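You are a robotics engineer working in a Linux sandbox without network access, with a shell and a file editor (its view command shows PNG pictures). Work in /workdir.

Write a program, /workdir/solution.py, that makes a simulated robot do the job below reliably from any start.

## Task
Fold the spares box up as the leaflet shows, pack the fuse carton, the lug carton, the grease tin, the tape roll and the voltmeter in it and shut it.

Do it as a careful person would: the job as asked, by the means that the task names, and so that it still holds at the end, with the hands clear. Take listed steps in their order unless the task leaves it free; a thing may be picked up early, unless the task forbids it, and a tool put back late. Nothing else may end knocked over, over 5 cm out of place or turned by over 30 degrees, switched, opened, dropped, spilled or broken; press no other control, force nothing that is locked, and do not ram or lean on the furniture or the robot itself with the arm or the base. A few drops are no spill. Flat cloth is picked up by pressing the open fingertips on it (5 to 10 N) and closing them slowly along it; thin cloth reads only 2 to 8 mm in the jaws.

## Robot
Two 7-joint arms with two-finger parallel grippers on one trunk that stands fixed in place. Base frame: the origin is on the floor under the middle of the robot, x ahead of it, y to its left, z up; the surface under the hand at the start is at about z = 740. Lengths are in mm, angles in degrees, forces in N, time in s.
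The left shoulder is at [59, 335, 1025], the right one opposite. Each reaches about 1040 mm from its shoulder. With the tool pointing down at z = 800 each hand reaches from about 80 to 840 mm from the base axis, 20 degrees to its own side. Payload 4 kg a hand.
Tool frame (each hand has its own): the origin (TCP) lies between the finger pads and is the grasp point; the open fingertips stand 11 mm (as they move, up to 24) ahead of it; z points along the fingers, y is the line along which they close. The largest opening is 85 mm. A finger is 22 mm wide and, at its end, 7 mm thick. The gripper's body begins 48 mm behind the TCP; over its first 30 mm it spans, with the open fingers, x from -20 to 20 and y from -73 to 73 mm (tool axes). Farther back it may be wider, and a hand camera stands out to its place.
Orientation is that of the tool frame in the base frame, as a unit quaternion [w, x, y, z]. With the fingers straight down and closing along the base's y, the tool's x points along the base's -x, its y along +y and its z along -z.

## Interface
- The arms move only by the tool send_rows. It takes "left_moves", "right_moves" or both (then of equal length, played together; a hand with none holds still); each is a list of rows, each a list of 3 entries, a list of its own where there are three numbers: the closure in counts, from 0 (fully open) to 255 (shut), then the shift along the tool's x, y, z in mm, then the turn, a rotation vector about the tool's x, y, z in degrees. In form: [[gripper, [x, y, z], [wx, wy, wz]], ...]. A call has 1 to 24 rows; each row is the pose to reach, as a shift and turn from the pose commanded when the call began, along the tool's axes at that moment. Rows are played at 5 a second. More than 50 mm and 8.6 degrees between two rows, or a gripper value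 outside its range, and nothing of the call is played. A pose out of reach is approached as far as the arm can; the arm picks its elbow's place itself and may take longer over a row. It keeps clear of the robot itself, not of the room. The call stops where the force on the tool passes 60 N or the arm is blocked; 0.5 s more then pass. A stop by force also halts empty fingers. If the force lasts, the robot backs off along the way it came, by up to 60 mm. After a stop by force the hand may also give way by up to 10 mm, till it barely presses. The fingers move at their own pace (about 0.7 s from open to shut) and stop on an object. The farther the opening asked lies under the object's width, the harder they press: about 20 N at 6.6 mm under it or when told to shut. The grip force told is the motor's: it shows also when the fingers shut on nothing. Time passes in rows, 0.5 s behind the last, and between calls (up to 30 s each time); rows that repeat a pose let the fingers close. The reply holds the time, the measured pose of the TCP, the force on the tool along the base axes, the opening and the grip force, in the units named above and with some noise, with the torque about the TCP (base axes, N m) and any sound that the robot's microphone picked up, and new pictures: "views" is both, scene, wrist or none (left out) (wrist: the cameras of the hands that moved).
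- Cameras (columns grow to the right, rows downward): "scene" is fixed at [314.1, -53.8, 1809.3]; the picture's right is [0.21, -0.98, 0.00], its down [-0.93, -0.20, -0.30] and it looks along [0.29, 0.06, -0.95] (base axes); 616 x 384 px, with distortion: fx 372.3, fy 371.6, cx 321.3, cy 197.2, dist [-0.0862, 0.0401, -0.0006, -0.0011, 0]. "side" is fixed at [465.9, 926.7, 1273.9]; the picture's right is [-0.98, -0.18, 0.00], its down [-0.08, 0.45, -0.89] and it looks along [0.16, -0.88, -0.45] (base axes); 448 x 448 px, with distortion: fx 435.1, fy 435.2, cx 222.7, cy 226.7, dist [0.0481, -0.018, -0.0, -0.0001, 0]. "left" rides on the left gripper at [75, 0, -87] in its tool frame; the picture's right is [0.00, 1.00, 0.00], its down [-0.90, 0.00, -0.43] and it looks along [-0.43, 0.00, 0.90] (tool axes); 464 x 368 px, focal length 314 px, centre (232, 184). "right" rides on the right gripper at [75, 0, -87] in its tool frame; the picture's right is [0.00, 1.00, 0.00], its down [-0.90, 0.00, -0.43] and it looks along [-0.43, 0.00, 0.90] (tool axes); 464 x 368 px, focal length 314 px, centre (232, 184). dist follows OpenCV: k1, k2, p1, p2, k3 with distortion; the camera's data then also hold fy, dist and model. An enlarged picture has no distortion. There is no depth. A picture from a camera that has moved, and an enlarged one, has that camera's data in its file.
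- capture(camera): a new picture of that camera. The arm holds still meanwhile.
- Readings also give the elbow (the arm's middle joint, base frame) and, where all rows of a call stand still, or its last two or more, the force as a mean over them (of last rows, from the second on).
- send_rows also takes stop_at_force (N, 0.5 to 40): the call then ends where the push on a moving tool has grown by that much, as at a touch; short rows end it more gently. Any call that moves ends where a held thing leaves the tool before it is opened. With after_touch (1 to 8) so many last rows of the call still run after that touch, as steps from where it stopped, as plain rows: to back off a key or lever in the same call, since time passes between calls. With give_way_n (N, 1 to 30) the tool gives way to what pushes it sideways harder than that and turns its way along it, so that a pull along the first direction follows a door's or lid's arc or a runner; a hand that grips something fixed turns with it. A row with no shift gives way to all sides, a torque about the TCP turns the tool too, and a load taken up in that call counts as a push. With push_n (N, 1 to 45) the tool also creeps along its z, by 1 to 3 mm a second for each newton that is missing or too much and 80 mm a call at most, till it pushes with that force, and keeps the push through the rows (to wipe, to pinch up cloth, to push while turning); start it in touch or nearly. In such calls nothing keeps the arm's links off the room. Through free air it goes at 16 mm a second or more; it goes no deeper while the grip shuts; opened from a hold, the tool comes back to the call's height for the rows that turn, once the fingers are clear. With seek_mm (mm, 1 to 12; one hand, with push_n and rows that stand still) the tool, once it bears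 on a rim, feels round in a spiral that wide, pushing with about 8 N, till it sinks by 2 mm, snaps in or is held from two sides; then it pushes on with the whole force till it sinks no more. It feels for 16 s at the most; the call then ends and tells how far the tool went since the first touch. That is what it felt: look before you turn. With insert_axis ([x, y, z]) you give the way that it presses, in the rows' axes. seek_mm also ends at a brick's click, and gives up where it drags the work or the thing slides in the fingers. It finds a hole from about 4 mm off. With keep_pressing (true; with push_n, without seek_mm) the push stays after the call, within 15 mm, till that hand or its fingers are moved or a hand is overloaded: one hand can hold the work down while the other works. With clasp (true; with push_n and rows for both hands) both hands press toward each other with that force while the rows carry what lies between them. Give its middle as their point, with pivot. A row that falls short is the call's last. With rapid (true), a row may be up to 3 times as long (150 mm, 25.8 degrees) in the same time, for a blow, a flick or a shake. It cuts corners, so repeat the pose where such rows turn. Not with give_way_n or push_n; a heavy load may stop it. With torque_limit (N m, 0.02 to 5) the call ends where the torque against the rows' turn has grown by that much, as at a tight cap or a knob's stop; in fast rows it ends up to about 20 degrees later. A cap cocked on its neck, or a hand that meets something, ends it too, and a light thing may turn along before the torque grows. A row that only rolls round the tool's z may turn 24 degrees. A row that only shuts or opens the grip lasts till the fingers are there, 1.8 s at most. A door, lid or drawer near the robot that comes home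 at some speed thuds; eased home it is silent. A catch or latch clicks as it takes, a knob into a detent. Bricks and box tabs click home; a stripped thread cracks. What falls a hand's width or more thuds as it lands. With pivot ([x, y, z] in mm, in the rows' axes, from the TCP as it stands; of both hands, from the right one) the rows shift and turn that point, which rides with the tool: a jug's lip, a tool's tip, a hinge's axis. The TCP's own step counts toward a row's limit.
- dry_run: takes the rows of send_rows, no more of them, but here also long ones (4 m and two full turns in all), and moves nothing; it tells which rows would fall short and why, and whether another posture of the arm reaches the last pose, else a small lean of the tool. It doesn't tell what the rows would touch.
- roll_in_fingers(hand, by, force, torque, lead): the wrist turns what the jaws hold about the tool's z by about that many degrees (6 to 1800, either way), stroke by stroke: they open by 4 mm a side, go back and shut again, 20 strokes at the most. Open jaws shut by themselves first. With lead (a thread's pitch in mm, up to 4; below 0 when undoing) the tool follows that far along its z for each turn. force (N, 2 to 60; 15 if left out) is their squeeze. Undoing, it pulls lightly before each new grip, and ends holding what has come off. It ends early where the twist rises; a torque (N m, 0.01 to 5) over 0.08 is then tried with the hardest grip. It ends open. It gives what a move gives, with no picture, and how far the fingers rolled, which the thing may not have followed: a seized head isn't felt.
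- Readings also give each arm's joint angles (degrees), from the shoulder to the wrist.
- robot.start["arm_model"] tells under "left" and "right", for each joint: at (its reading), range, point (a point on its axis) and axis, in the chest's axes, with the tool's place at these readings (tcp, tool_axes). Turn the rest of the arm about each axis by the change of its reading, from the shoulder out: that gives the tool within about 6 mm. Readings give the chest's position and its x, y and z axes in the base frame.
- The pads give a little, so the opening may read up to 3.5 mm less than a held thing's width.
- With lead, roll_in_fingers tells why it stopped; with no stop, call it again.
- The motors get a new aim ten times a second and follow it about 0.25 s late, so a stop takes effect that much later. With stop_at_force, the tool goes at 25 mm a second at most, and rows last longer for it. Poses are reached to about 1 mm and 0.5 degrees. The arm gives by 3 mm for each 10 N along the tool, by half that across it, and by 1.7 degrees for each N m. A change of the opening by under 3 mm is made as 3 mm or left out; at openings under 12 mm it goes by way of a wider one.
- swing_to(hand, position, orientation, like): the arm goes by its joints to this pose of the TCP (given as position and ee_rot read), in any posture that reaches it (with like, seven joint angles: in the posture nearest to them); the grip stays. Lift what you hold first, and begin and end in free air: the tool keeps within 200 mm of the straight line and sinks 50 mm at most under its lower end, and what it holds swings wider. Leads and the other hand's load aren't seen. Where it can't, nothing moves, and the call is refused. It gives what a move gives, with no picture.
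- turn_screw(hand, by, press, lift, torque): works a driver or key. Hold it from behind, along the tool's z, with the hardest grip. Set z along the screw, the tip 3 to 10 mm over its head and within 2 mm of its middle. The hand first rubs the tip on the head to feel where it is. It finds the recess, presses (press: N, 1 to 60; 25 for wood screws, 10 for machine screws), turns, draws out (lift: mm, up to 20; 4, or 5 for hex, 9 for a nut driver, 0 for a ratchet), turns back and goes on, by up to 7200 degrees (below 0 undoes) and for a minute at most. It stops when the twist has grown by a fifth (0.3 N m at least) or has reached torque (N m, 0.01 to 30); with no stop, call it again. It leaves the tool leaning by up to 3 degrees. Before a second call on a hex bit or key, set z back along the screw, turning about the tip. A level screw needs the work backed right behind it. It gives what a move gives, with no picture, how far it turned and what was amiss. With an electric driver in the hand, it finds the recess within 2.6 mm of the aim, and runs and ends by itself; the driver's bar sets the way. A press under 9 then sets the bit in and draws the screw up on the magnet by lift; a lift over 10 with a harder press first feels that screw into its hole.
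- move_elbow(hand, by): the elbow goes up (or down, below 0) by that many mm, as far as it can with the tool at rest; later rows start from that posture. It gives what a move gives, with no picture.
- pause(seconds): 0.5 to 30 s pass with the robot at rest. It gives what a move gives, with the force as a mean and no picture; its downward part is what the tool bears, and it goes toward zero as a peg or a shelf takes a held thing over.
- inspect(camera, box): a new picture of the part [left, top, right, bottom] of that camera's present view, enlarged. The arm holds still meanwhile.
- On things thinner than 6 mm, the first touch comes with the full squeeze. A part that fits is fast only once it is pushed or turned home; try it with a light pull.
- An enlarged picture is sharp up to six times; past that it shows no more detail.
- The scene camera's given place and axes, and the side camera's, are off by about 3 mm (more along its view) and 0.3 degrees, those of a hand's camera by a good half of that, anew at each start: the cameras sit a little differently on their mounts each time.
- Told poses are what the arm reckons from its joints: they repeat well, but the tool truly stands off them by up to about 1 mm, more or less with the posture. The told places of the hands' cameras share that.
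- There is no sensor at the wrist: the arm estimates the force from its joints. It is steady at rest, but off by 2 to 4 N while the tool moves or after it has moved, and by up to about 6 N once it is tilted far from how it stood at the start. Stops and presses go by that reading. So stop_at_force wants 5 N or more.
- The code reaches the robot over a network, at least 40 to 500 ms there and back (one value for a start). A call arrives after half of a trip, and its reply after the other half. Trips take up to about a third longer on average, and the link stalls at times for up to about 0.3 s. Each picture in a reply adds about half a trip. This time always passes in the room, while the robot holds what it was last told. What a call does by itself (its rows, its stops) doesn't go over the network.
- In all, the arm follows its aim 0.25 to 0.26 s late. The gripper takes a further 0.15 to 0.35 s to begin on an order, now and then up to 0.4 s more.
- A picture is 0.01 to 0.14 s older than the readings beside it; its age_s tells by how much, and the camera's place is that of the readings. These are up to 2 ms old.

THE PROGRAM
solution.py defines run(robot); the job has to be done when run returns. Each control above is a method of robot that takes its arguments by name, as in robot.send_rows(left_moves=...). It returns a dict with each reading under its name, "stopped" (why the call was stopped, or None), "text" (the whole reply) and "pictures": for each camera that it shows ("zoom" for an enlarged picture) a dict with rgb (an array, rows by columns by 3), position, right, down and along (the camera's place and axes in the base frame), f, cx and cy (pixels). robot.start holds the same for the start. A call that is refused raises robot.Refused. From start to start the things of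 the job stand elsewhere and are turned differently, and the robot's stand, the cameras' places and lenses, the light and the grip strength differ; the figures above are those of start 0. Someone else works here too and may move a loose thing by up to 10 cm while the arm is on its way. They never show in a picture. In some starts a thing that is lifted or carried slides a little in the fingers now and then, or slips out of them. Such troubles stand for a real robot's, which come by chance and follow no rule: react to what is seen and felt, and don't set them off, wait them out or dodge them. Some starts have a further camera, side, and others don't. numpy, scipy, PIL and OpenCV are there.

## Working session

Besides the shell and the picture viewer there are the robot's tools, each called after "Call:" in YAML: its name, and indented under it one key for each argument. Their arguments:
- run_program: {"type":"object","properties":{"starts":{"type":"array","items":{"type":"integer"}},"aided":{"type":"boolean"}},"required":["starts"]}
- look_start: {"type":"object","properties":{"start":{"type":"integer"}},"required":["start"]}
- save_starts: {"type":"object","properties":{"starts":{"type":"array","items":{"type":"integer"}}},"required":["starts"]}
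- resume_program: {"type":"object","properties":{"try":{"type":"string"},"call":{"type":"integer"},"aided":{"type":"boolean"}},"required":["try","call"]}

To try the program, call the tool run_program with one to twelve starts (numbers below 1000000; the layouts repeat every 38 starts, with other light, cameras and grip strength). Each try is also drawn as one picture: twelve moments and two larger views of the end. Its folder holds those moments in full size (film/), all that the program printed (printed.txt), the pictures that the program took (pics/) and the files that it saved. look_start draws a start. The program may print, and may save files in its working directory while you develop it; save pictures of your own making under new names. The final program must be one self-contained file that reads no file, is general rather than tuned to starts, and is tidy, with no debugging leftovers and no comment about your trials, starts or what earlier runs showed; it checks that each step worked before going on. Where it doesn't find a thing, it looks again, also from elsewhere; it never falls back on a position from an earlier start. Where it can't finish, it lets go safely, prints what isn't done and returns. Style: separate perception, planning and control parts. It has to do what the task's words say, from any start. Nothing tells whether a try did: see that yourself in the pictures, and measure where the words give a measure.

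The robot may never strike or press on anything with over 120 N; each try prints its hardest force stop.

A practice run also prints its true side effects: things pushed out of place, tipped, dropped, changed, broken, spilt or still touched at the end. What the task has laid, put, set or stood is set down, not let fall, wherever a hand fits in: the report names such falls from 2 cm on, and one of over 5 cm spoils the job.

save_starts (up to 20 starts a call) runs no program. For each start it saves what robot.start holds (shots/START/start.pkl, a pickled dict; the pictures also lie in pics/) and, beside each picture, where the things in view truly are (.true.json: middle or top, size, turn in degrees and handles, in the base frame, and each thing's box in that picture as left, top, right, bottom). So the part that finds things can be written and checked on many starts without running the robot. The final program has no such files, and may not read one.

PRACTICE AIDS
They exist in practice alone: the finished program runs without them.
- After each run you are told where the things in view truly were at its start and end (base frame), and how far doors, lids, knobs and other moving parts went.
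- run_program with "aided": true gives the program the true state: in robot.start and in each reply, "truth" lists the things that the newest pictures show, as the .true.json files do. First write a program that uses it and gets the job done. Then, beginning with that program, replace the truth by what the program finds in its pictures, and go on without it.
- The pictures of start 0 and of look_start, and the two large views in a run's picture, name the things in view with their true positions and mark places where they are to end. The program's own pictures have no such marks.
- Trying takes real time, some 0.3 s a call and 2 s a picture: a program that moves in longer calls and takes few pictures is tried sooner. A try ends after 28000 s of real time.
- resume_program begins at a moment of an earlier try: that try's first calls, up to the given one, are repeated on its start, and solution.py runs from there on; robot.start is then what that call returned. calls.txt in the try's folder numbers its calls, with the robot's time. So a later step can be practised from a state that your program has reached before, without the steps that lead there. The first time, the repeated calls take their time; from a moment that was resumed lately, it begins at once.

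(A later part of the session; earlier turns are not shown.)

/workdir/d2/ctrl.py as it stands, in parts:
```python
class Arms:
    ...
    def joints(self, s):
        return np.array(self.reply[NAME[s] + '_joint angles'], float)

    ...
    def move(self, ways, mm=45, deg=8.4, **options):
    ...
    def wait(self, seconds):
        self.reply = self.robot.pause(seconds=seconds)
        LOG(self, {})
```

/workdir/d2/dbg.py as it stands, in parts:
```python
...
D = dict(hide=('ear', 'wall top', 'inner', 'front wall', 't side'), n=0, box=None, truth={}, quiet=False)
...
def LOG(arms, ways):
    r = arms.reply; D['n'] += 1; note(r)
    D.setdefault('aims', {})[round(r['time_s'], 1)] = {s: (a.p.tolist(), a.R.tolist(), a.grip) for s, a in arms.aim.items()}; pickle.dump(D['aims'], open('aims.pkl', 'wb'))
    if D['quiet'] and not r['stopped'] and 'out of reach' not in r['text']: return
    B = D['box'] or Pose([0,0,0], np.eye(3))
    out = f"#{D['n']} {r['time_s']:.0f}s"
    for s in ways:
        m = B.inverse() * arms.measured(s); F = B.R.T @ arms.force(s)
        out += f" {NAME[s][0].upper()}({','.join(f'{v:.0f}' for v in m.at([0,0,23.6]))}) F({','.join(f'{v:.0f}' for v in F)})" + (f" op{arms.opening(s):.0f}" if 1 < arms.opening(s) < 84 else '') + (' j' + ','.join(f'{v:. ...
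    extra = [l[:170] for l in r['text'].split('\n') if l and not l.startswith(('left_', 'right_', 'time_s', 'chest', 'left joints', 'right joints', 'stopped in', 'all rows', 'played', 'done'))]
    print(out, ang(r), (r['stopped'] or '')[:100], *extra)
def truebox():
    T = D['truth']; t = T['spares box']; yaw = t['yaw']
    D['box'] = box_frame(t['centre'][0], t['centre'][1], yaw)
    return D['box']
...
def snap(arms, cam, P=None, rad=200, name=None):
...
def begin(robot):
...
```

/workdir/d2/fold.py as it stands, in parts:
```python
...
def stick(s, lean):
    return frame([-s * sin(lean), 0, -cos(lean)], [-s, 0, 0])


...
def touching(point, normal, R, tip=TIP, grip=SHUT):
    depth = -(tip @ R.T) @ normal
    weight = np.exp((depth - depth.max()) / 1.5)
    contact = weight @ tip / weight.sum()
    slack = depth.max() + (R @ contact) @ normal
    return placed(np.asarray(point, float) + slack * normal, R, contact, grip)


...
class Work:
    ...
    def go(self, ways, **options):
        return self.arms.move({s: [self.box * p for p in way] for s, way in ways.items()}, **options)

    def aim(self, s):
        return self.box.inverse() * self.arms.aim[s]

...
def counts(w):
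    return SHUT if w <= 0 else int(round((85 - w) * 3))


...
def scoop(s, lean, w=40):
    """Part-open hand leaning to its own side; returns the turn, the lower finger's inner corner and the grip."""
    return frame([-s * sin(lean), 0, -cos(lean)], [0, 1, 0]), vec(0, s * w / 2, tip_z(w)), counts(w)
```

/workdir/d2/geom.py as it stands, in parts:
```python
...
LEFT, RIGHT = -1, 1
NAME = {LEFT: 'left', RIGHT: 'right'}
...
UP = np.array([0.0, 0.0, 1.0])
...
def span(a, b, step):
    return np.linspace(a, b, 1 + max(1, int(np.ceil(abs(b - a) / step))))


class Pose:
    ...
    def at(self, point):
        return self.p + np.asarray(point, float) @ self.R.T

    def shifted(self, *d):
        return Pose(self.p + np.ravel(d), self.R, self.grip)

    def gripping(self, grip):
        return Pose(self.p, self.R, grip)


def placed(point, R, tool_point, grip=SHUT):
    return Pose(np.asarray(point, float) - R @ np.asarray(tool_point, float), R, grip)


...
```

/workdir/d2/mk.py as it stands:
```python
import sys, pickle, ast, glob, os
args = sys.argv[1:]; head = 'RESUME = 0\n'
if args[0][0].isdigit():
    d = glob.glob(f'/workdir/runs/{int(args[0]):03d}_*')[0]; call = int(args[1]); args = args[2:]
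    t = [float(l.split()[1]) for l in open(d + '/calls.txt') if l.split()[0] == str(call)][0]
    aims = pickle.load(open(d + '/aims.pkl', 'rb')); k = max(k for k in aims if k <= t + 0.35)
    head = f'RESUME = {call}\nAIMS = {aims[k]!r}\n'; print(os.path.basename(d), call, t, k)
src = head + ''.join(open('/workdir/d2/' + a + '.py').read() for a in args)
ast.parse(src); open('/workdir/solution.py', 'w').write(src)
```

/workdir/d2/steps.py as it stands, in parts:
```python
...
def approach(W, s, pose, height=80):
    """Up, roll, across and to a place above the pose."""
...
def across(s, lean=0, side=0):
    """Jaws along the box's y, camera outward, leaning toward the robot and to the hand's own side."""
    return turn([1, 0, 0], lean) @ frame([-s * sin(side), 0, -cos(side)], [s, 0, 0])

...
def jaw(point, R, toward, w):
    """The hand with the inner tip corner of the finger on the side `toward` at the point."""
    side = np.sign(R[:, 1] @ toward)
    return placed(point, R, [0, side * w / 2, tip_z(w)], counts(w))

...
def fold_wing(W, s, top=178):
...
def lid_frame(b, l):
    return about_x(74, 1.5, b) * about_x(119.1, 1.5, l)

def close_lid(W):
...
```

Call:
resume_program:
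  try: "023_start4"
  call: 92
  aided: true

```text
start 4: the program ran to its end; ended at 284 s after 35 calls; force stops 1, the hardest at 60 N; side effects: none; picture: runs/025_start4/film.png
truly, at the start (base frame, mm): spares box middle [493.0, 21.0, 741.0], turned -90.0 degrees; fuse carton middle [525.0, 308.0, 749.0], turned -176.0 degrees; spares box inside top [495.0, 21.0, 743.0], turned -90.0 degrees; lug carton middle [421.0, 280.0, 750.0], turned -108.0 degrees; grease tin middle [612.0, 256.0, 749.0], turned -145.0 degrees; tape roll middle [348.0, -203.0, 749.0], turned 59.0 degrees; voltmeter middle [588.0, -239.0, 750.0], turned 173.0 degrees; spares box right side middle [493.0, -103.0, 741.0], turned to 0.0 degrees (shut 90.0, open 0.0); spares box right back ear middle [589.0, -103.0, 741.0], turned to 0.0 degrees (shut 90.0, open 0.0); spares box right front ear middle [394.0, -102.0, 741.0], turned to -0.0 degrees (shut 90.0, open 0.0); spares box back wall middle [590.0, 21.0, 741.0], turned to -0.0 degrees (shut 90.0, open 0.0); spares box right lid wing middle [684.0, -93.0, 741.0], turned to 0.0 degrees (shut 90.0, open 0.0); spares box front wall middle [397.0, 22.0, 741.0], turned to -0.0 degrees (shut 90.0, open 0.0); spares box lid middle [682.0, 21.0, 741.0], turned to 0.0 degrees (shut 90.0, open 0.0); spares box wall top middle [371.0, 22.0, 741.0], turned to -0.0 degrees (shut 90.0, open 0.0); spares box inner wall middle [345.0, 22.0, 741.0], turned to 0.0 degrees (shut 90.0, open 0.0)
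truly, at the end (base frame, mm): spares box middle [478.0, 17.0, 741.0], turned -100.0 degrees; fuse carton middle [525.0, 308.0, 749.0], turned -176.0 degrees; spares box inside top [480.0, 17.0, 743.0], turned -100.0 degrees; lug carton middle [421.0, 280.0, 750.0], turned -108.0 degrees; grease tin middle [612.0, 256.0, 749.0], turned -145.0 degrees; tape roll middle [348.0, -203.0, 749.0], turned 59.0 degrees; voltmeter middle [588.0, -239.0, 750.0], turned 173.0 degrees; spares box left back ear middle [562.0, 80.0, 764.0], turned to 86.6 degrees (shut 90.0, open 0.0); spares box wall top middle [408.0, 29.0, 787.0], turned to 85.7 degrees (shut 90.0, open 0.0); spares box inner wall middle [412.0, 29.0, 765.0], turned to 93.4 degrees (shut 90.0, open 0.0); spares box right front ear middle [396.0, -43.0, 765.0], turned to 89.6 degrees (shut 90.0, open 0.0); spares box front wall middle [405.0, 30.0, 764.0], turned to 89.4 degrees (shut 90.0, open 0.0); spares box left lid wing middle [685.0, 97.0, 759.0], turned to -0.2 degrees (shut 90.0, open 0.0); spares box back wall middle [573.0, 0.0, 745.0], turned to 8.0 degrees (shut 90.0, open 0.0); spares box right side middle [461.0, -83.0, 764.0], turned to 89.0 degrees (shut 90.0, open 0.0); spares box left side middle [496.0, 117.0, 764.0], turned to 89.0 degrees (shut 90.0, open 0.0)
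truly, parts that move: spares box right side turns from 90 (shut) to 0 (open) degrees: 0 at the start, 0 to 89 on the way, 89 at the end; spares box right back ear turns from 90 (shut) to 0 (open) degrees: 0 at the start, 0 to 88.7 on the way, 88.5 at the end; spares box right front ear turns from 90 (shut) to 0 (open) degrees: -0 at the start, -0 to 89.6 on the way, 89.6 at the end; spares box back wall turns from 90 (shut) to 0 (open) degrees: -0 at the start, -0 to 15.2 on the way, 8 at the end; spares box right lid wing turns from 90 (shut) to 0 (open) degrees: 0 at the start, 0 to 0 on the way, 0 at the end; spares box front wall turns from 90 (shut) to 0 (open) degrees: -0 at the start, -0 to 89.8 on the way, 89.4 at the end; spares box lid turns from 90 (shut) to 0 (open) degrees: 0 at the start, 0 to 1.8 on the way, 1.3 at the end; spares box wall top turns from 90 (shut) to 0 (open) degrees: -0 at the start, -0 to 86.1 on the way, 85.7 at the end
0  right hand out of reach, approached as far as the arm can: row 2 (row 2: joint 7 at its end (1 is at the shoulder); short by 39.0 mm and 4.0 degrees) stops so far: 1, the hardest at 60 N
#102 231s L(-3,202,10) F(-7,-5,18) j5,50,84 lf=58 bw=14 B501,20,760/-90/14  stops so far: 1, the hardest at 60 N
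#103 232s R(29,-36,108) F(1,-1,0) j-89,-113,175 lf=58 bw=14 B501,20,760/-90/14  right hand out of reach, approached as far as the arm can: row 1 (row 1: joint 7 at its end (1 is at the shoulder); short by 38.0 mm and 4.0 degrees) stops so far: 1, the hardest at 60 N
#104 237s lf=58 bw=14 B501,20,760/-90/14  stops so far: 1, the hardest at 60 N
#105 238s R(31,-35,107) F(2,-2,2) j-88,-113,175 lf=58 bw=14 B501,20,760/-90/14  right hand out of reach, approached as far as the arm can: row 1 (row 1: joint 7 at its end (1 is at the shoulder); short by 41.0 mm and 5.0 degrees) stops so far: 1, the hardest at 60 N
#106 239s R(32,-34,106) F(0,-1,1) j-89,-113,175 L(-3,202,10) F(-4,-0,8) j5,50,84 lf=58 bw=14 B501,20,760/-90/14  right hand out of reach, approached as far as the arm can: row 1 (row 1: joint 7 at its end (1 is at the shoulder); short by 38.0 mm and 4.0 degrees) stops so far: 1, the hardest at 60 N
#109 246s L(-81,230,11) F(-6,1,8) j2,60,95 R(20,-59,41) F(1,-0,1) j-46,-93,-76  B480,16,742/-99/1  stops so far: 1, the hardest at 60 N
#110 249s L(-75,87,132) F(-1,2,-0) j-1,44,87  B480,16,741/-99/0  stops so far: 1, the hardest at 60 N
#112 251s L(-75,32,123) F(-1,-2,1) j-1,36,88  B480,16,741/-99/0  stops so far: 1, the hardest at 60 N
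#114 253s L(-75,0,97) F(-2,-0,0) j-0,29,90  B480,16,741/-99/0  stops so far: 1, the hardest at 60 N
#116 257s R(31,-63,86) F(0,-0,1) op60 j-111,-71,-8  B480,16,741/-99/0  stops so far: 1, the hardest at 60 N
#117 260s L(-19,88,9) F(-2,2,-0) j11,40,63 bw=9 B480,16,749/-99/6  stops so far: 1, the hardest at 60 N
#119 262s R(30,-39,85) F(-0,-2,0) op27 j-76,-78,-55 bw=9 B480,16,749/-99/6  stops so far: 1, the hardest at 60 N
#121 264s R(31,-46,63) F(-1,-1,1) op27 j-74,-79,-59 bw=9 B480,16,749/-99/6  stops so far: 1, the hardest at 60 N
#123 268s R(30,-72,30) F(1,-0,2) op70 j-105,-65,-15 bw=6 B478,17,744/-100/2  stops so far: 1, the hardest at 60 N
#124 271s bw=6 B478,17,744/-100/2  stops so far: 1, the hardest at 60 N
#125 273s R(30,-70,115) F(0,-0,-1) op70 j-115,-72,-7 L(-48,98,90) F(-2,2,-2) j9,50,65 bw=8 B478,17,741/-100/0  stops so far: 1, the hardest at 60 N
#127 284s bw=8 B478,17,741/-100/0  stops so far: 1, the hardest at 60 N
```

```bash
cd /workdir; head -c 2000 runs/025_start4/printed.txt | cut -c1-330
```

```text
resync -1
#94 211s R(30,-72,13) F(2,1,1) op40 j-148,-44,22 bw=15 B499,20,741/-90/0 
#95 216s L(-167,201,110) F(0,2,-1) j8,67,85 R(28,-41,108) F(1,1,1) j-91,-110,176 bw=15 B499,20,741/-90/0  right hand out of reach, approached as far as the arm can: row 12 (row 12: joint 7 at its end (1 is at the shoulder); short by 12.0 mm and 2.0 degrees)
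#96 217s R(28,-39,108) F(1,-0,0) j-88,-115,175 bw=15 B499,20,741/-90/0  right hand out of reach, approached as far as the arm can: row 1 (row 1: joint 7 at its end (1 is at the shoulder); short by 39.0 mm and 6.0 degrees)
#97 219s L(-150,202,73) F(-3,0,-1) j8,63,85 lf=58 B499,20,741/-90/0 stopped in row 3 (left hand): the force on the tool passed its limit at 60 N (the readings are from  stops so far: 1, the hardest at 60 N
#98 223s  B499,20,741/-90/0  stops so far: 1, the hardest at 60 N
#99 226s L(-128,200,18) F(0,2,-1) j9,56,86 l=2 lf=58 B500,20,755/-90/10  stops so far: 1, the hardest at 60 N
#100 227s L(-141,200,39) F(0,-0,-0) j8,58,86 R(28,-38,108) F(0,-0,1) j-88,-115,175 l=2 B499,20,741/-90/0  right hand out of reach, approached as far as the arm can: row 1 (row 1: joint 6, 7 at its end (1 is at the shoulder); short by 43.0 mm and 6.0 degrees) stops so far: 1, the hardest at 60 N
#101 228s R(29,-36,109) F(1,-0,0) j-89,-113,176 L(-142,201,110) F(1,2,-3) j7,65,83 lf=58 B499,20,741/-90/0  right hand out of reach, approached as far as the arm can: row 2 (row 2: joint 7 at its end (1 is at the shoulder); short by 39.0 mm and 4.0 degrees) stops so far: 1, the hardest at 60 N
#102 231s L(-3,202,10) F(-7,-5,18) j5,50,84 lf=58 bw=14 B501,20,760/-90/14  stops so far: 1, the hardest at 60 N
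#103 232s R(29,-36,108) F(1,-1,0) j-89,-113,175 lf=58 bw=14 B501,20,760/-90/14  right hand out of reach, approached as far as the arm can: row 1 (row 1: joint 7 at its end (1 is at the shoulder); short by 38.0 mm and 4.0 degrees) stops so far: 1, the hardest at 60 N
#104 237s lf=58 bw=14 B501,20,760/-90/14  stops so far: 1, the hardest at 60 N
#105
```

```bash
cd /workdir; cat tmp/rect.py; python - <<'EOF'
import json,glob
for i in range(38):
    T=json.load(open(glob.glob(f'shots/{i}/pics/*scene.true.json')[0]))
    T=T if isinstance(T,list) else T.get('things',T)
    b=[t for t in T if t['name']=='spares box']
    print(i,[round(v) for v in b[0]['centre'][:2]] if b else None, round(b[0]['yaw']+90) if b else None, end=' | ')
    if i%5==4: print()
print([t['name'] for t in T])
EOF
```

```text
import sys; sys.path.insert(0,'dev')
from lib0 import *
s=1/4.5
xs=np.arange(1100,100,-1/s); ys=np.arange(700,-700,-1/s)
Y,X=np.meshgrid(ys,xs); P=np.stack([X,Y,X*0+740],-1)
out=[]
for i in range(38):
    c=pickle.load(open(f'shots/{i}/start.pkl','rb'))['pictures']['scene']
    uv=project(c,P.reshape(-1,3)).reshape(X.shape+(2,)).astype('f4')-0.5
    im=cv2.remap(c['rgb'],uv[...,0],uv[...,1],cv2.INTER_LINEAR)[:,:,::-1].copy()
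    for x in (300,500,700,900): cv2.line(im,(0,int((1100-x)*s)),(im.shape[1],int((1100-x)*s)),(0,255,255),1)
    cv2.line(im,(int(700*s),0),(int(700*s),im.shape[0]),(0,255,255),1)
    cv2.putText(im,str(i),(5,20),0,0.7,(0,0,255),2); out.append(im)
while len(out)%6: out.append(out[0]*0)
cv2.imwrite('tmp/a.png',np.vstack([np.hstack(out[r:r+6]) for r in range(0,len(out),6)]))
0 [515, -73] 10 | 1 [597, -42] 14 | 2 [576, 68] -10 | 3 [580, -12] -50 | 4 [493, 21] 0 | 
5 [586, -1] -26 | 6 [479, -5] -5 | 7 [524, -95] -6 | 8 [485, -36] -7 | 9 [587, 19] -50 | 
10 [538, -72] 24 | 11 [575, -79] -2 | 12 [389, 22] -13 | 13 [589, -6] -55 | 14 [578, -54] -32 | 
15 [558, 60] 5 | 16 [364, 13] -13 | 17 [409, -111] -4 | 18 [494, 27] -5 | 19 [503, -53] -5 | 
20 [478, 8] -24 | 21 [369, 82] -7 | 22 [427, -103] 2 | 23 [633, -25] 195 | 24 [555, 8] -59 | 
25 [530, 17] -23 | 26 [540, 87] -12 | 27 [585, 76] -8 | 28 [397, 47] -16 | 29 [564, -45] -18 | 
30 [589, -81] 0 | 31 [458, 12] -6 | 32 [559, -46] -19 | 33 [518, -137] 262 | 34 [559, 91] -20 | 
35 [446, -69] -28 | 36 [388, 59] 20 | 37 [526, 6] -7 | ['spares box', 'fuse carton', 'spares box inside', 'lug carton', 'grease tin', 'tape roll', 'voltmeter', 'spares box right side', 'spares box right back ear', 'spares box right front ear', 'spares box back wall', 'spares box right lid wing', 'spares box front wall', 'spares box wall top', 'spares box left front ear', 'spares box left side']
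```

```bash
cd /workdir; python tmp/rect.py
```

```text
(no output)
```

View /workdir/tmp/a.png

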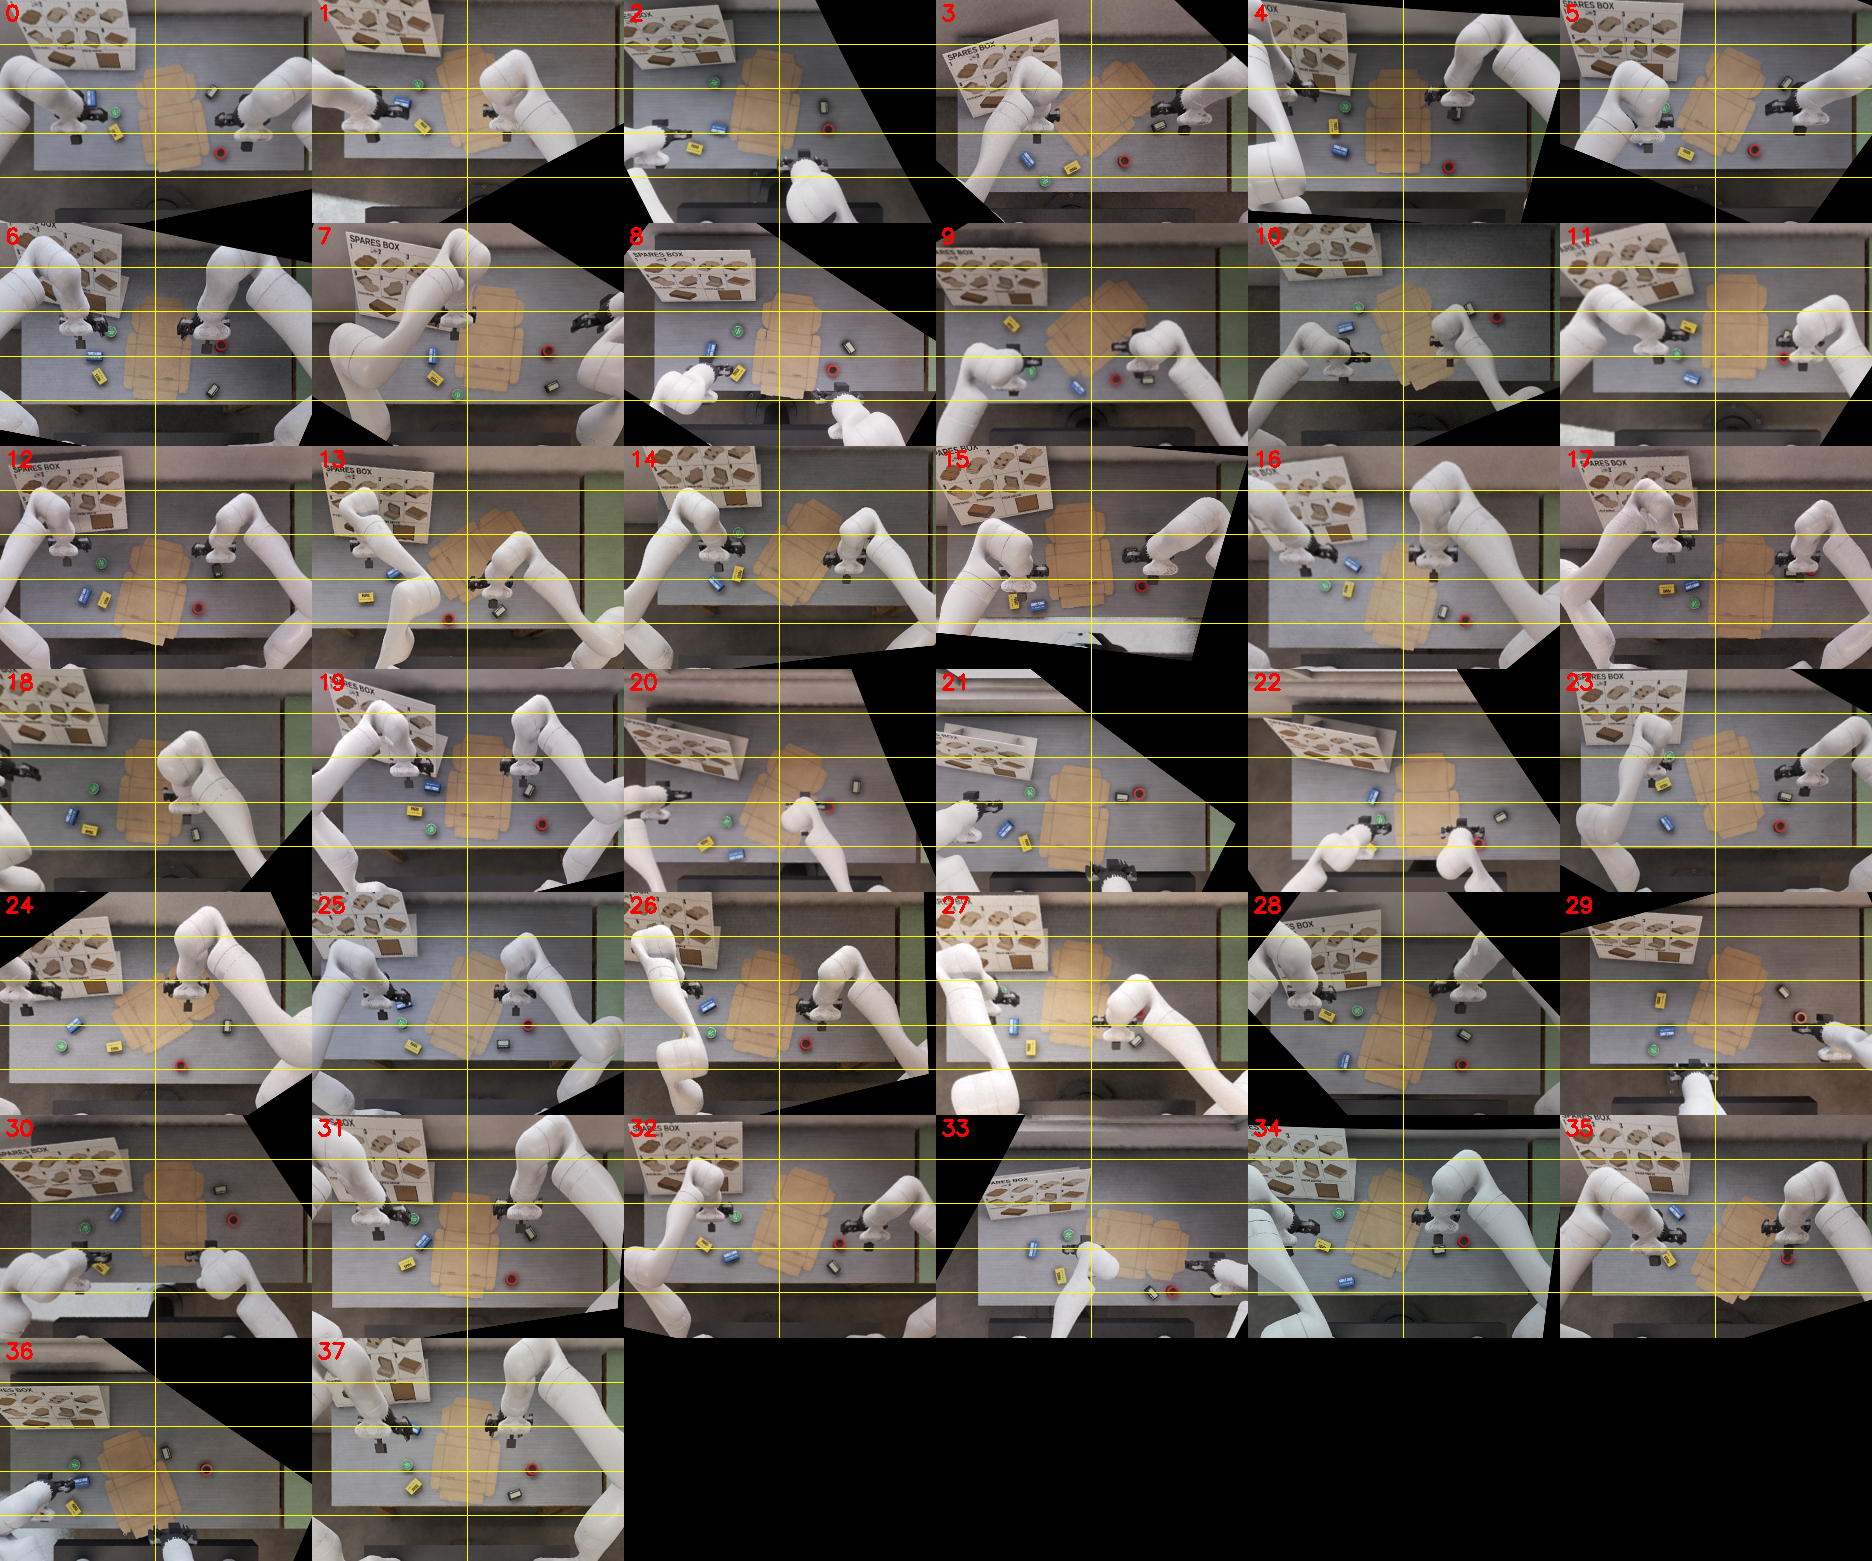

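```bash
cd /workdir/d2; python - <<'EOF'
s=open('fold.py').read()
s=s.replace("""        return self.arms.move({s: [self.box * p for p in way] for s, way in ways.items()}, **options)""",
"""        if not self.arms.move({s: [self.box * p for p in way] for s, way in ways.items()}, **options):
            raise RuntimeError('move failed')""")
open('fold.py','w').write(s)
s=open('dbg.py').read()
s=s.replace("'stopped in',","'stopped in', 'stops so',")
s=s.replace("    if D['quiet'] and","    D.setdefault('q', []).append((r['time_s'], {s: (arms.aim[s].p, arms.aim[s].R, arms.joints(s)) for s in NAME})); pickle.dump(D['q'], open('q.pkl', 'wb'))\n    if D['quiet'] and")
open('dbg.py','w').write(s)
s=open('ctrl.py').read()
s+='''
    def unflip(self, s):
        q = self.joints(s)
        if q[5] > 0:
            return
        q[4:] = (q[4] + 360) % 360 - 180, -q[5], (q[6] + 360) % 360 - 180
        x, y, z, w = Rotation.from_matrix(self.aim[s].R).as_quat()
        self.reply = self.robot.swing_to(hand=NAME[s], position=self.aim[s].p.tolist(), orientation=[w, x, y, z], like=np.clip(q, -170, 170).tolist())
        LOG(self, {s: 0})
'''
open('ctrl.py','w').write(s)
EOF
cat > e1.py <<'EOF'

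def run(robot):
    arms, B = begin(robot); W = Work(arms, B); D['joints'] = 1
    W.go({RIGHT: [W.aim(RIGHT).gripping(counts(40))]})
    W.go({RIGHT: [W.aim(RIGHT).shifted(0, 0, 100), placed([150, 0, 200], scoop(RIGHT, 0)[0], [0, 0, 23.6])][:1] + approach(W, RIGHT, placed([150, 0, 200], scoop(RIGHT, 0)[0], [0, 0, 23.6]), 150)})
    arms.unflip(RIGHT)
    fold_wing(W, LEFT)
    W.box = truebox()
    fold_wing(W, RIGHT)
    snap(arms, 'side', [0, 80, 60], 260)
    W.box = truebox()
    close_lid(W)
EOF
python mk.py 23 92 geom ctrl dbg fold steps e1
```

```text
023_start4 92 208.8 208.8
```

Call:
resume_program:
  try: "023_start4"
  call: 92
  aided: true

```text
start 4: the program ran to its end; ended at 313 s after 37 calls; force stops 0; side effects: spares lid is still touched; picture: runs/026_start4/film.png
truly, at the start (base frame, mm): spares box middle [493.0, 21.0, 741.0], turned -90.0 degrees; fuse carton middle [525.0, 308.0, 749.0], turned -176.0 degrees; spares box inside top [495.0, 21.0, 743.0], turned -90.0 degrees; lug carton middle [421.0, 280.0, 750.0], turned -108.0 degrees; grease tin middle [612.0, 256.0, 749.0], turned -145.0 degrees; tape roll middle [348.0, -203.0, 749.0], turned 59.0 degrees; voltmeter middle [588.0, -239.0, 750.0], turned 173.0 degrees; spares box right side middle [493.0, -103.0, 741.0], turned to 0.0 degrees (shut 90.0, open 0.0); spares box right back ear middle [589.0, -103.0, 741.0], turned to 0.0 degrees (shut 90.0, open 0.0); spares box right front ear middle [394.0, -102.0, 741.0], turned to -0.0 degrees (shut 90.0, open 0.0); spares box back wall middle [590.0, 21.0, 741.0], turned to -0.0 degrees (shut 90.0, open 0.0); spares box right lid wing middle [684.0, -93.0, 741.0], turned to 0.0 degrees (shut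 90.0, open 0.0); spares box front wall middle [397.0, 22.0, 741.0], turned to -0.0 degrees (shut 90.0, open 0.0); spares box lid middle [682.0, 21.0, 741.0], turned to 0.0 degrees (shut 90.0, open 0.0); spares box wall top middle [371.0, 22.0, 741.0], turned to -0.0 degrees (shut 90.0, open 0.0); spares box inner wall middle [345.0, 22.0, 741.0], turned to 0.0 degrees (shut 90.0, open 0.0)
truly, at the end (base frame, mm): spares box middle [476.0, 19.0, 741.0], turned -92.0 degrees; fuse carton middle [525.0, 308.0, 749.0], turned -176.0 degrees; lug carton middle [421.0, 280.0, 750.0], turned -108.0 degrees; grease tin middle [612.0, 256.0, 749.0], turned -145.0 degrees; tape roll middle [348.0, -203.0, 749.0], turned 59.0 degrees; voltmeter middle [588.0, -239.0, 750.0], turned 173.0 degrees; spares box lid flap middle [435.0, 20.0, 876.0], turned to 33.6 degrees (shut 90.0, open 0.0); spares box wall top middle [405.0, 22.0, 786.0], turned to 93.7 degrees (shut 90.0, open 0.0); spares box lid middle [506.0, 18.0, 830.0], turned to 61.3 degrees (shut 90.0, open 0.0); spares box left back ear middle [550.0, 92.0, 764.0], turned to 88.7 degrees (shut 90.0, open 0.0); spares box right lid wing middle [489.0, -77.0, 819.0], turned to 97.4 degrees (shut 90.0, open 0.0); spares box left lid wing middle [497.0, 112.0, 819.0], turned to 98.4 degrees (shut 90.0, open 0.0); spares box back wall middle [555.0, 16.0, 764.0], turned to 78.7 degrees (shut 90.0, open 0.0); spares box inner wall middle [409.0, 22.0, 764.0], turned to 85.3 degrees (shut 90.0, open 0.0); spares box front wall middle [402.0, 22.0, 764.0], turned to 89.4 degrees (shut 90.0, open 0.0); spares box right side middle [472.0, -83.0, 764.0], turned to 89.6 degrees (shut 90.0, open 0.0)
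truly, parts that move: spares box right side turns from 90 (shut) to 0 (open) degrees: 0 at the start, 0 to 89.6 on the way, 89.6 at the end; spares box right back ear turns from 90 (shut) to 0 (open) degrees: 0 at the start, 0 to 88.7 on the way, 88.7 at the end; spares box right front ear turns from 90 (shut) to 0 (open) degrees: -0 at the start, -0 to 90.6 on the way, 89.6 at the end; spares box back wall turns from 90 (shut) to 0 (open) degrees: -0 at the start, -0 to 90.6 on the way, 78.7 at the end; spares box right lid wing turns from 90 (shut) to 0 (open) degrees: 0 at the start, 0 to 167.9 on the way, 97.4 at the end; spares box front wall turns from 90 (shut) to 0 (open) degrees: -0 at the start, -0 to 90.6 on the way, 89.4 at the end; spares box lid turns from 90 (shut) to 0 (open) degrees: 0 at the start, 0 to 87.5 on the way, 61.3 at the end; spares box wall top turns from 90 (shut) to 0 (open) degrees: -0 at the start, -0 to 93.8 on the way, 93.7 at the end
resync -1
#94 211s R(30,-72,13) F(2,1,1) op40 j-148,-44,22 bw=15 B499,20,741/-90/0 
#95 215s R(150,-0,201) F(-0,-2,0) j-123,-92,110 lf=58 l=2 B499,20,741/-90/0 
#96 226s R(149,0,199) F(1,-1,1) j54,88,-68 lf=58 l=2 B499,20,741/-90/0 
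#97 233s L(-128,201,8) F(-1,0,-2) j8,56,87 R(3,183,73) F(2,-1,-0) j74,72,46 l=2 lf=58 bw=15 B499,19,741/-90/0 
#98 234s R(3,201,10) F(4,-5,17) j76,68,53 llw=35 lf=58 rlw=2 bw=14 B502,16,759/-89/14 
#99 238s L(-63,202,14) F(-2,0,2) j10,54,81 llw=169 lf=58 rlw=2 bw=14 B502,16,759/-89/14 
#100 242s llw=170 lf=58 rlw=2 bw=14 B502,16,759/-89/14 
#101 245s L(-128,201,18) F(-3,2,-1) j10,57,86 llw=99 lf=58 rlw=2 bw=14 B502,16,759/-89/14 
#102 247s L(-142,202,38) F(-1,1,-2) j9,59,86 R(3,188,63) F(1,0,1) j76,72,47 llw=99 lf=58 rlw=2 bw=14 B499,16,741/-89/0 
#103 251s R(127,200,8) F(1,-0,0) j77,78,57 L(-4,183,73) F(-1,0,-1) j5,50,79 rlw=2 lf=58 llw=99 bw=14 B498,18,741/-88/0 
#104 253s L(-3,202,10) F(-2,-7,19) j6,49,83 rlw=32 lf=58 llw=99 bw=14 B501,19,760/-89/14 
#105 256s R(62,201,14) F(5,-1,6) j77,75,53 rlw=167 lf=58 llw=99 bw=14 B501,19,760/-89/14 
#106 261s rlw=168 lf=58 llw=99 bw=14 B501,19,760/-89/14 
#107 263s R(127,199,18) F(1,-0,2) j76,78,56 rlw=98 lf=58 llw=99 bw=14 B501,19,759/-89/14 
#108 265s R(142,200,38) F(2,-0,-2) j76,81,57 L(-5,189,63) F(0,3,-1) j5,50,80 rlw=98 lf=58 llw=99 bw=14 B498,19,741/-89/0 
#111 273s L(-77,230,11) F(-0,0,-2) j3,58,94 R(20,-56,53) F(4,-4,24) j-41,-69,-101 llw=99 lf=58 B498,18,741/-89/0 
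#112 276s L(-77,89,137) F(-1,2,-2) j-2,42,88 llw=99 l=11 lf=58 B498,18,742/-89/0 
#114 278s L(-77,35,128) F(-1,4,-1) j-2,35,89 llw=99 l=32 lf=58 B498,18,742/-89/0 
#116 280s L(-77,6,104) F(1,6,5) j-1,28,90 llw=99 lf=56 l=55 rlw=98 B498,18,741/-89/0 
#118 285s R(30,-63,87) F(0,-0,2) op60 j-135,-48,9 lf=52 llw=99 l=64 rlw=98 B494,20,741/-87/0 
#119 288s L(-19,90,14) F(-1,1,-0) j10,39,63 lf=52 bw=90 l=64 rlw=98 B493,20,741/-88/0 
#121 291s R(29,-37,90) F(1,-2,8) op39 j-80,-44,-65 lf=108 bw=87 l=62 rlw=98 B494,20,741/-88/0 
#123 293s R(29,-45,71) F(1,-2,11) op43 j-76,-46,-71 lf=97 bw=85 l=74 rlw=98 B494,20,741/-88/0 
#125 296s R(29,-70,37) F(3,2,12) op72 j-129,-40,1 bw=90 lf=19 l=87 rlw=97 B495,21,741/-88/0 
#126 300s bw=91 lf=13 l=88 rlw=97 B495,21,741/-88/0 
#127 302s R(29,-70,114) F(1,-0,-0) op70 j-138,-51,11 L(-49,100,94) F(-0,4,-0) j8,50,65 lf=34 l=61 rlw=97 llw=98 bw=79 B476,19,741/-92/0 
#129 313s lf=34 l=61 rlw=97 llw=98 bw=79 B476,19,741/-92/0
```

View /workdir/runs/026_start4/all.png

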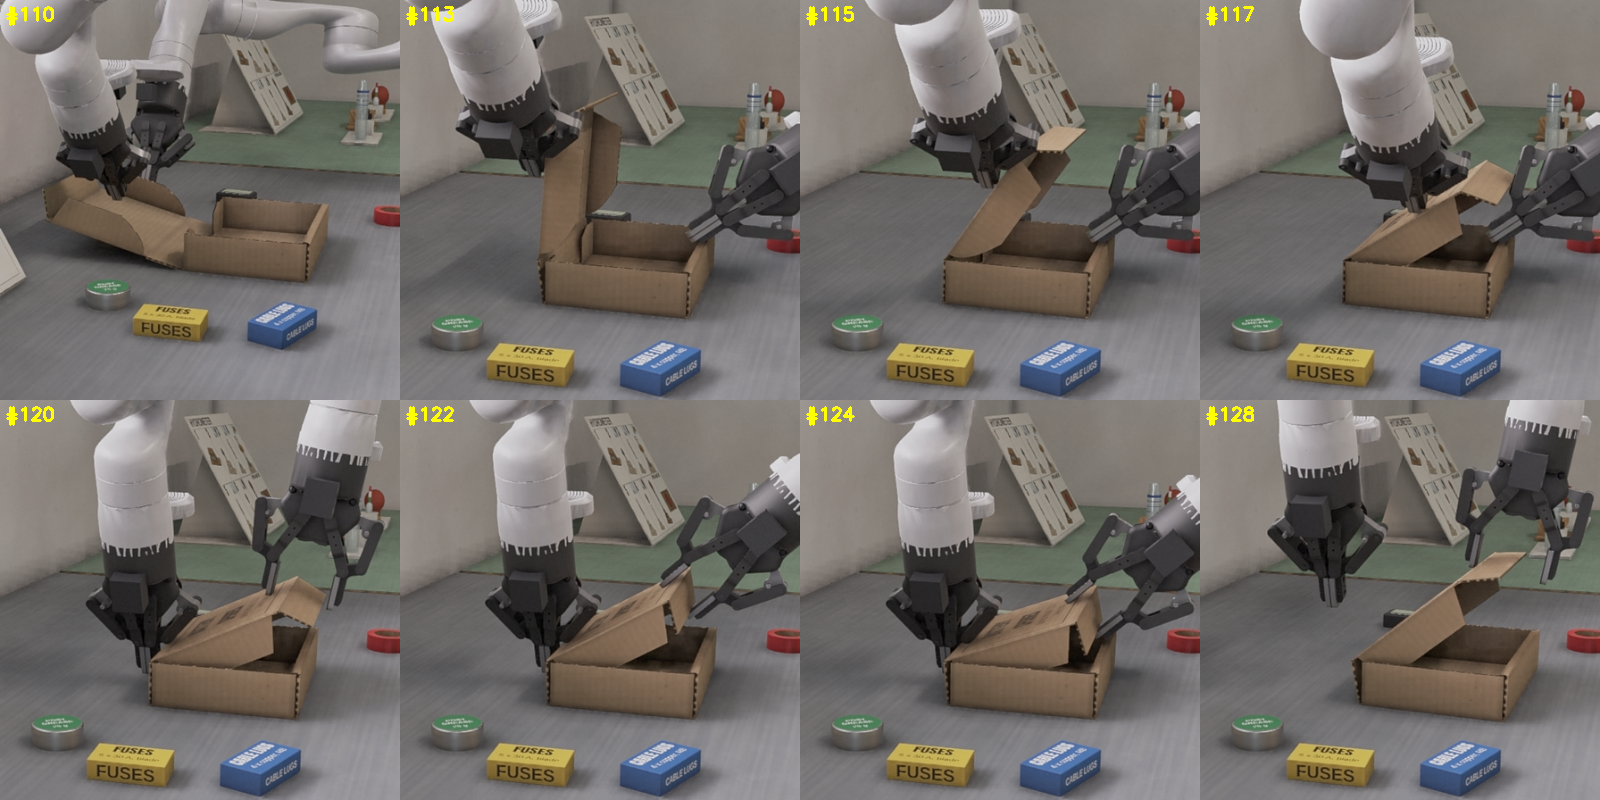

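```bash
cd /workdir/d2; cat >> steps.py <<'EOF'

def tuck(W):
    arms = W.arms
    A, B = LEFT, RIGHT
    def fork(l, u, gap=0, lean=None):
        return jaw(lid_frame(90, l).at([15, 256.8 + u, -gap]), across(B, 38 - (90 - l) if lean is None else lean, 0), Y, 39)
    here = W.aim(B)
    W.go({A: [W.aim(A).shifted(0, 2, -4)]})
    W.go({B: [here.shifted(0, 0, 16), here.shifted(0, -25, 40), here.shifted(0, -60, 85), fork(58, -13, 20, 14).shifted(0, -30, 0), fork(58, -13, 10, 14), fork(62, -13, 0, 14), fork(66, -13)]})
    stop = touching([-25, 75.5, 22], Y, stick(A, 25))
    W.go({A: [W.aim(A).shifted(0, 8, 15), stop.shifted(0, 12, 70), stop.shifted(0, 10, 0), stop]})
    snap(arms, 'side', [0, 0, 70], 170)
    W.go({B: [fork(66, u) for u in span(-18, -42, 5)]})
    snap(arms, 'side', [0, 0, 70], 170)
    W.go({B: [fork(l, -42) for l in (69, 72, 75, 78, 80)]})
    snap(arms, 'side', [0, 0, 70], 170)
    W.go({B: [fork(80, -36), fork(80, -34, 10), fork(80, -34, 40)]})
    snap(arms, 'side', [0, 0, 70], 170)
    p = lambda l: touching(lid_frame(90, l).at([15, 225, 0]), UP, across(B, 0, 0))
    W.go({B: [p(62)] * 3 + [p(l) for l in (70, 76, 82, 87, 90)] + [p(90).shifted(0, 0, -5), p(90).shifted(0, 0, -10)]})
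    arms.wait(3)
    W.go({B: [p(90).shifted(0, 0, 80)], A: [stop.shifted(0, 10, 0), stop.shifted(-30, 10, 80)]})
    snap(arms, 'side', [0, 0, 70], 170)
    arms.wait(20)
EOF
cat > e1.py <<'EOF'

def run(robot):
    arms, B = begin(robot); W = Work(arms, B); D['joints'] = 1
    r = robot.dry_run(left_moves=[[255, [0, 0, -50], [0, 0, 0]], [255, [0, 0, -100], [0, 0, 90]]]); D['n'] += 1
    print([k for k in r], r['text'][:400])
    tuck(W)
EOF
python mk.py 26 116 geom ctrl dbg fold steps e1
```

```text
026_start4 116 280.0 280.0
```

Call:
resume_program:
  try: "026_start4"
  call: 116
  aided: true

```text
start 4: the program crashed; ended at 296 s after 14 calls; force stops 0; side effects: spares lid is still touched; picture: runs/027_start4/film.png
truly, at the start (base frame, mm): spares box middle [493.0, 21.0, 741.0], turned -90.0 degrees; fuse carton middle [525.0, 308.0, 749.0], turned -176.0 degrees; spares box inside top [495.0, 21.0, 743.0], turned -90.0 degrees; lug carton middle [421.0, 280.0, 750.0], turned -108.0 degrees; grease tin middle [612.0, 256.0, 749.0], turned -145.0 degrees; tape roll middle [348.0, -203.0, 749.0], turned 59.0 degrees; voltmeter middle [588.0, -239.0, 750.0], turned 173.0 degrees; spares box right side middle [493.0, -103.0, 741.0], turned to 0.0 degrees (shut 90.0, open 0.0); spares box right back ear middle [589.0, -103.0, 741.0], turned to 0.0 degrees (shut 90.0, open 0.0); spares box right front ear middle [394.0, -102.0, 741.0], turned to -0.0 degrees (shut 90.0, open 0.0); spares box back wall middle [590.0, 21.0, 741.0], turned to -0.0 degrees (shut 90.0, open 0.0); spares box right lid wing middle [684.0, -93.0, 741.0], turned to 0.0 degrees (shut 90.0, open 0.0); spares box front wall middle [397.0, 22.0, 741.0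], turned to -0.0 degrees (shut 90.0, open 0.0); spares box lid middle [682.0, 21.0, 741.0], turned to 0.0 degrees (shut 90.0, open 0.0); spares box wall top middle [371.0, 22.0, 741.0], turned to -0.0 degrees (shut 90.0, open 0.0); spares box inner wall middle [345.0, 22.0, 741.0], turned to 0.0 degrees (shut 90.0, open 0.0)
truly, at the end (base frame, mm): spares box middle [495.0, 22.0, 741.0], turned -84.0 degrees; fuse carton middle [525.0, 308.0, 749.0], turned -176.0 degrees; spares box inside top [496.0, 22.0, 743.0], turned -84.0 degrees; lug carton middle [421.0, 280.0, 750.0], turned -108.0 degrees; grease tin middle [612.0, 256.0, 749.0], turned -145.0 degrees; tape roll middle [348.0, -203.0, 749.0], turned 59.0 degrees; voltmeter middle [588.0, -239.0, 750.0], turned 173.0 degrees; spares box back wall middle [569.0, 30.0, 764.0], turned to 89.4 degrees (shut 90.0, open 0.0); spares box lid middle [500.0, 23.0, 785.0], turned to 91.5 degrees (shut 90.0, open 0.0); spares box wall top middle [424.0, 15.0, 786.0], turned to 93.5 degrees (shut 90.0, open 0.0); spares box lid flap middle [432.0, 16.0, 766.0], turned to 88.6 degrees (shut 90.0, open 0.0); spares box left back ear middle [558.0, 105.0, 764.0], turned to 89.5 degrees (shut 90.0, open 0.0); spares box inner wall middle [428.0, 16.0, 764.0], turned to 85.6 degrees (shut 90.0, open 0.0); spares box front wall middle [421.0, 15.0, 764.0], turned to 89.4 degrees (shut 90.0, open 0.0); spares box right lid wing middle [507.0, -72.0, 768.0], turned to 96.7 degrees (shut 90.0, open 0.0); spares box right back ear middle [573.0, -46.0, 764.0], turned to 89.5 degrees (shut 90.0, open 0.0)
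truly, parts that move: spares box right side turns from 90 (shut) to 0 (open) degrees: 0 at the start, 0 to 89.5 on the way, 89.5 at the end; spares box right back ear turns from 90 (shut) to 0 (open) degrees: 0 at the start, 0 to 90 on the way, 89.5 at the end; spares box right front ear turns from 90 (shut) to 0 (open) degrees: -0 at the start, -0 to 90.6 on the way, 89.6 at the end; spares box back wall turns from 90 (shut) to 0 (open) degrees: -0 at the start, -0 to 90.5 on the way, 89.4 at the end; spares box right lid wing turns from 90 (shut) to 0 (open) degrees: 0 at the start, 0 to 169.3 on the way, 96.7 at the end; spares box front wall turns from 90 (shut) to 0 (open) degrees: -0 at the start, -0 to 90.6 on the way, 89.4 at the end; spares box lid turns from 90 (shut) to 0 (open) degrees: 0 at the start, 0 to 91.5 on the way, 91.5 at the end; spares box wall top turns from 90 (shut) to 0 (open) degrees: -0 at the start, -0 to 93.6 on the way, 93.5 at the end
['stopped', 'text', 'every row is in reach', 'truth', 'pictures'] every row is in reach
#119 280s L(-76,9,102) F(2,6,7) j1,28,89 llw=98 lf=44 l=63 rlw=98 B497,21,741/-90/0 
#120 284s R(15,-57,93) F(-0,1,3) op39 j-132,-48,3 lf=56 llw=98 l=65 B498,21,741/-87/0 
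#121 286s L(-24,90,17) F(-1,3,1) j10,37,68 lf=56 bw=90 l=65 B496,21,741/-87/0 
#124 289s R(15,-33,81) F(-0,-6,3) op40 j-132,-48,6 lf=100 bw=87 l=71 rlw=98 B500,20,741/-86/0 
#126 291s R(15,-37,57) F(3,-3,6) op39 j-107,-37,-27 lf=104 bw=88 l=81 B502,20,741/-85/0 
#128 293s R(15,-38,95) F(1,-3,1) op39 j-114,-40,-19 lf=89 bw=86 l=68 llw=98 B498,20,741/-86/0 
#130 296s R(14,-31,47) F(2,0,3) j-138,-58,18 bw=89 l=92 lf=89 rlw=97 B495,22,741/-84/0 stopped in row 12 (right hand): the held thing left the tool; the commanded pose is now the measured
Traceback (most recent call last):
  File "solution.py", line 535, in run
    tuck(W)
    ~~~~^^^
  File "solution.py", line 525, in tuck
    W.go({B: [p(62)] * 3 + [p(l) for l in (70, 76, 82, 87, 90)] + [p(90).shifted(0, 0, -5), p(90).shifted(0, 0, -10)]})
    ~~~~^^^^^^^^^^^^^^^^^^^^^^^^^^^^^^^^^^^^^^^^^^^^^^^^^^^^^^^^^^^^^^^^^^^^^^^^^^^^^^^^^^^^^^^^^^^^^^^^^^^^^^^^^^^^^^^
  File "solution.py", line 253, in go
    raise RuntimeError('move failed')
RuntimeError: move failed
```

View /workdir/runs/027_start4/all.png

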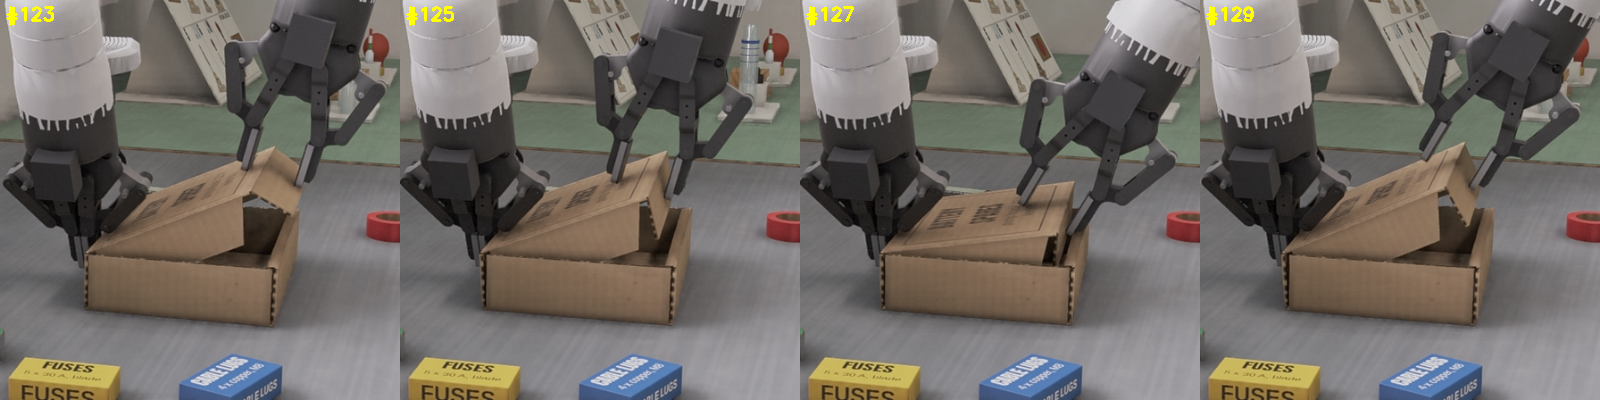

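```bash
cd /workdir/d2; tail -3 ../runs/027_start4/calls.txt; cat > e1.py <<'EOF'

def run(robot):
    arms, B = begin(robot); W = Work(arms, B); D['joints'] = 1
    W.go({RIGHT: [W.aim(RIGHT).shifted(0, 0, -5)]})
    arms.wait(3)
    W.go({RIGHT: [W.aim(RIGHT).shifted(0, 0, 90)], LEFT: [W.aim(LEFT).shifted(0, 10, 0), W.aim(LEFT).shifted(-30, 10, 80)]})
    snap(arms, 'side', [0, 0, 50], 170)
    arms.wait(10); snap(arms, 'side')
    arms.wait(30); snap(arms, 'side', [0, 0, 50], 170)
    arms.wait(1)
EOF
python mk.py 27 130 geom ctrl dbg fold steps e1
```

```text
128 292.7 s send_rows
129 292.9 s inspect
130 296.1 s send_rows
027_start4 130 296.1 296.1
```

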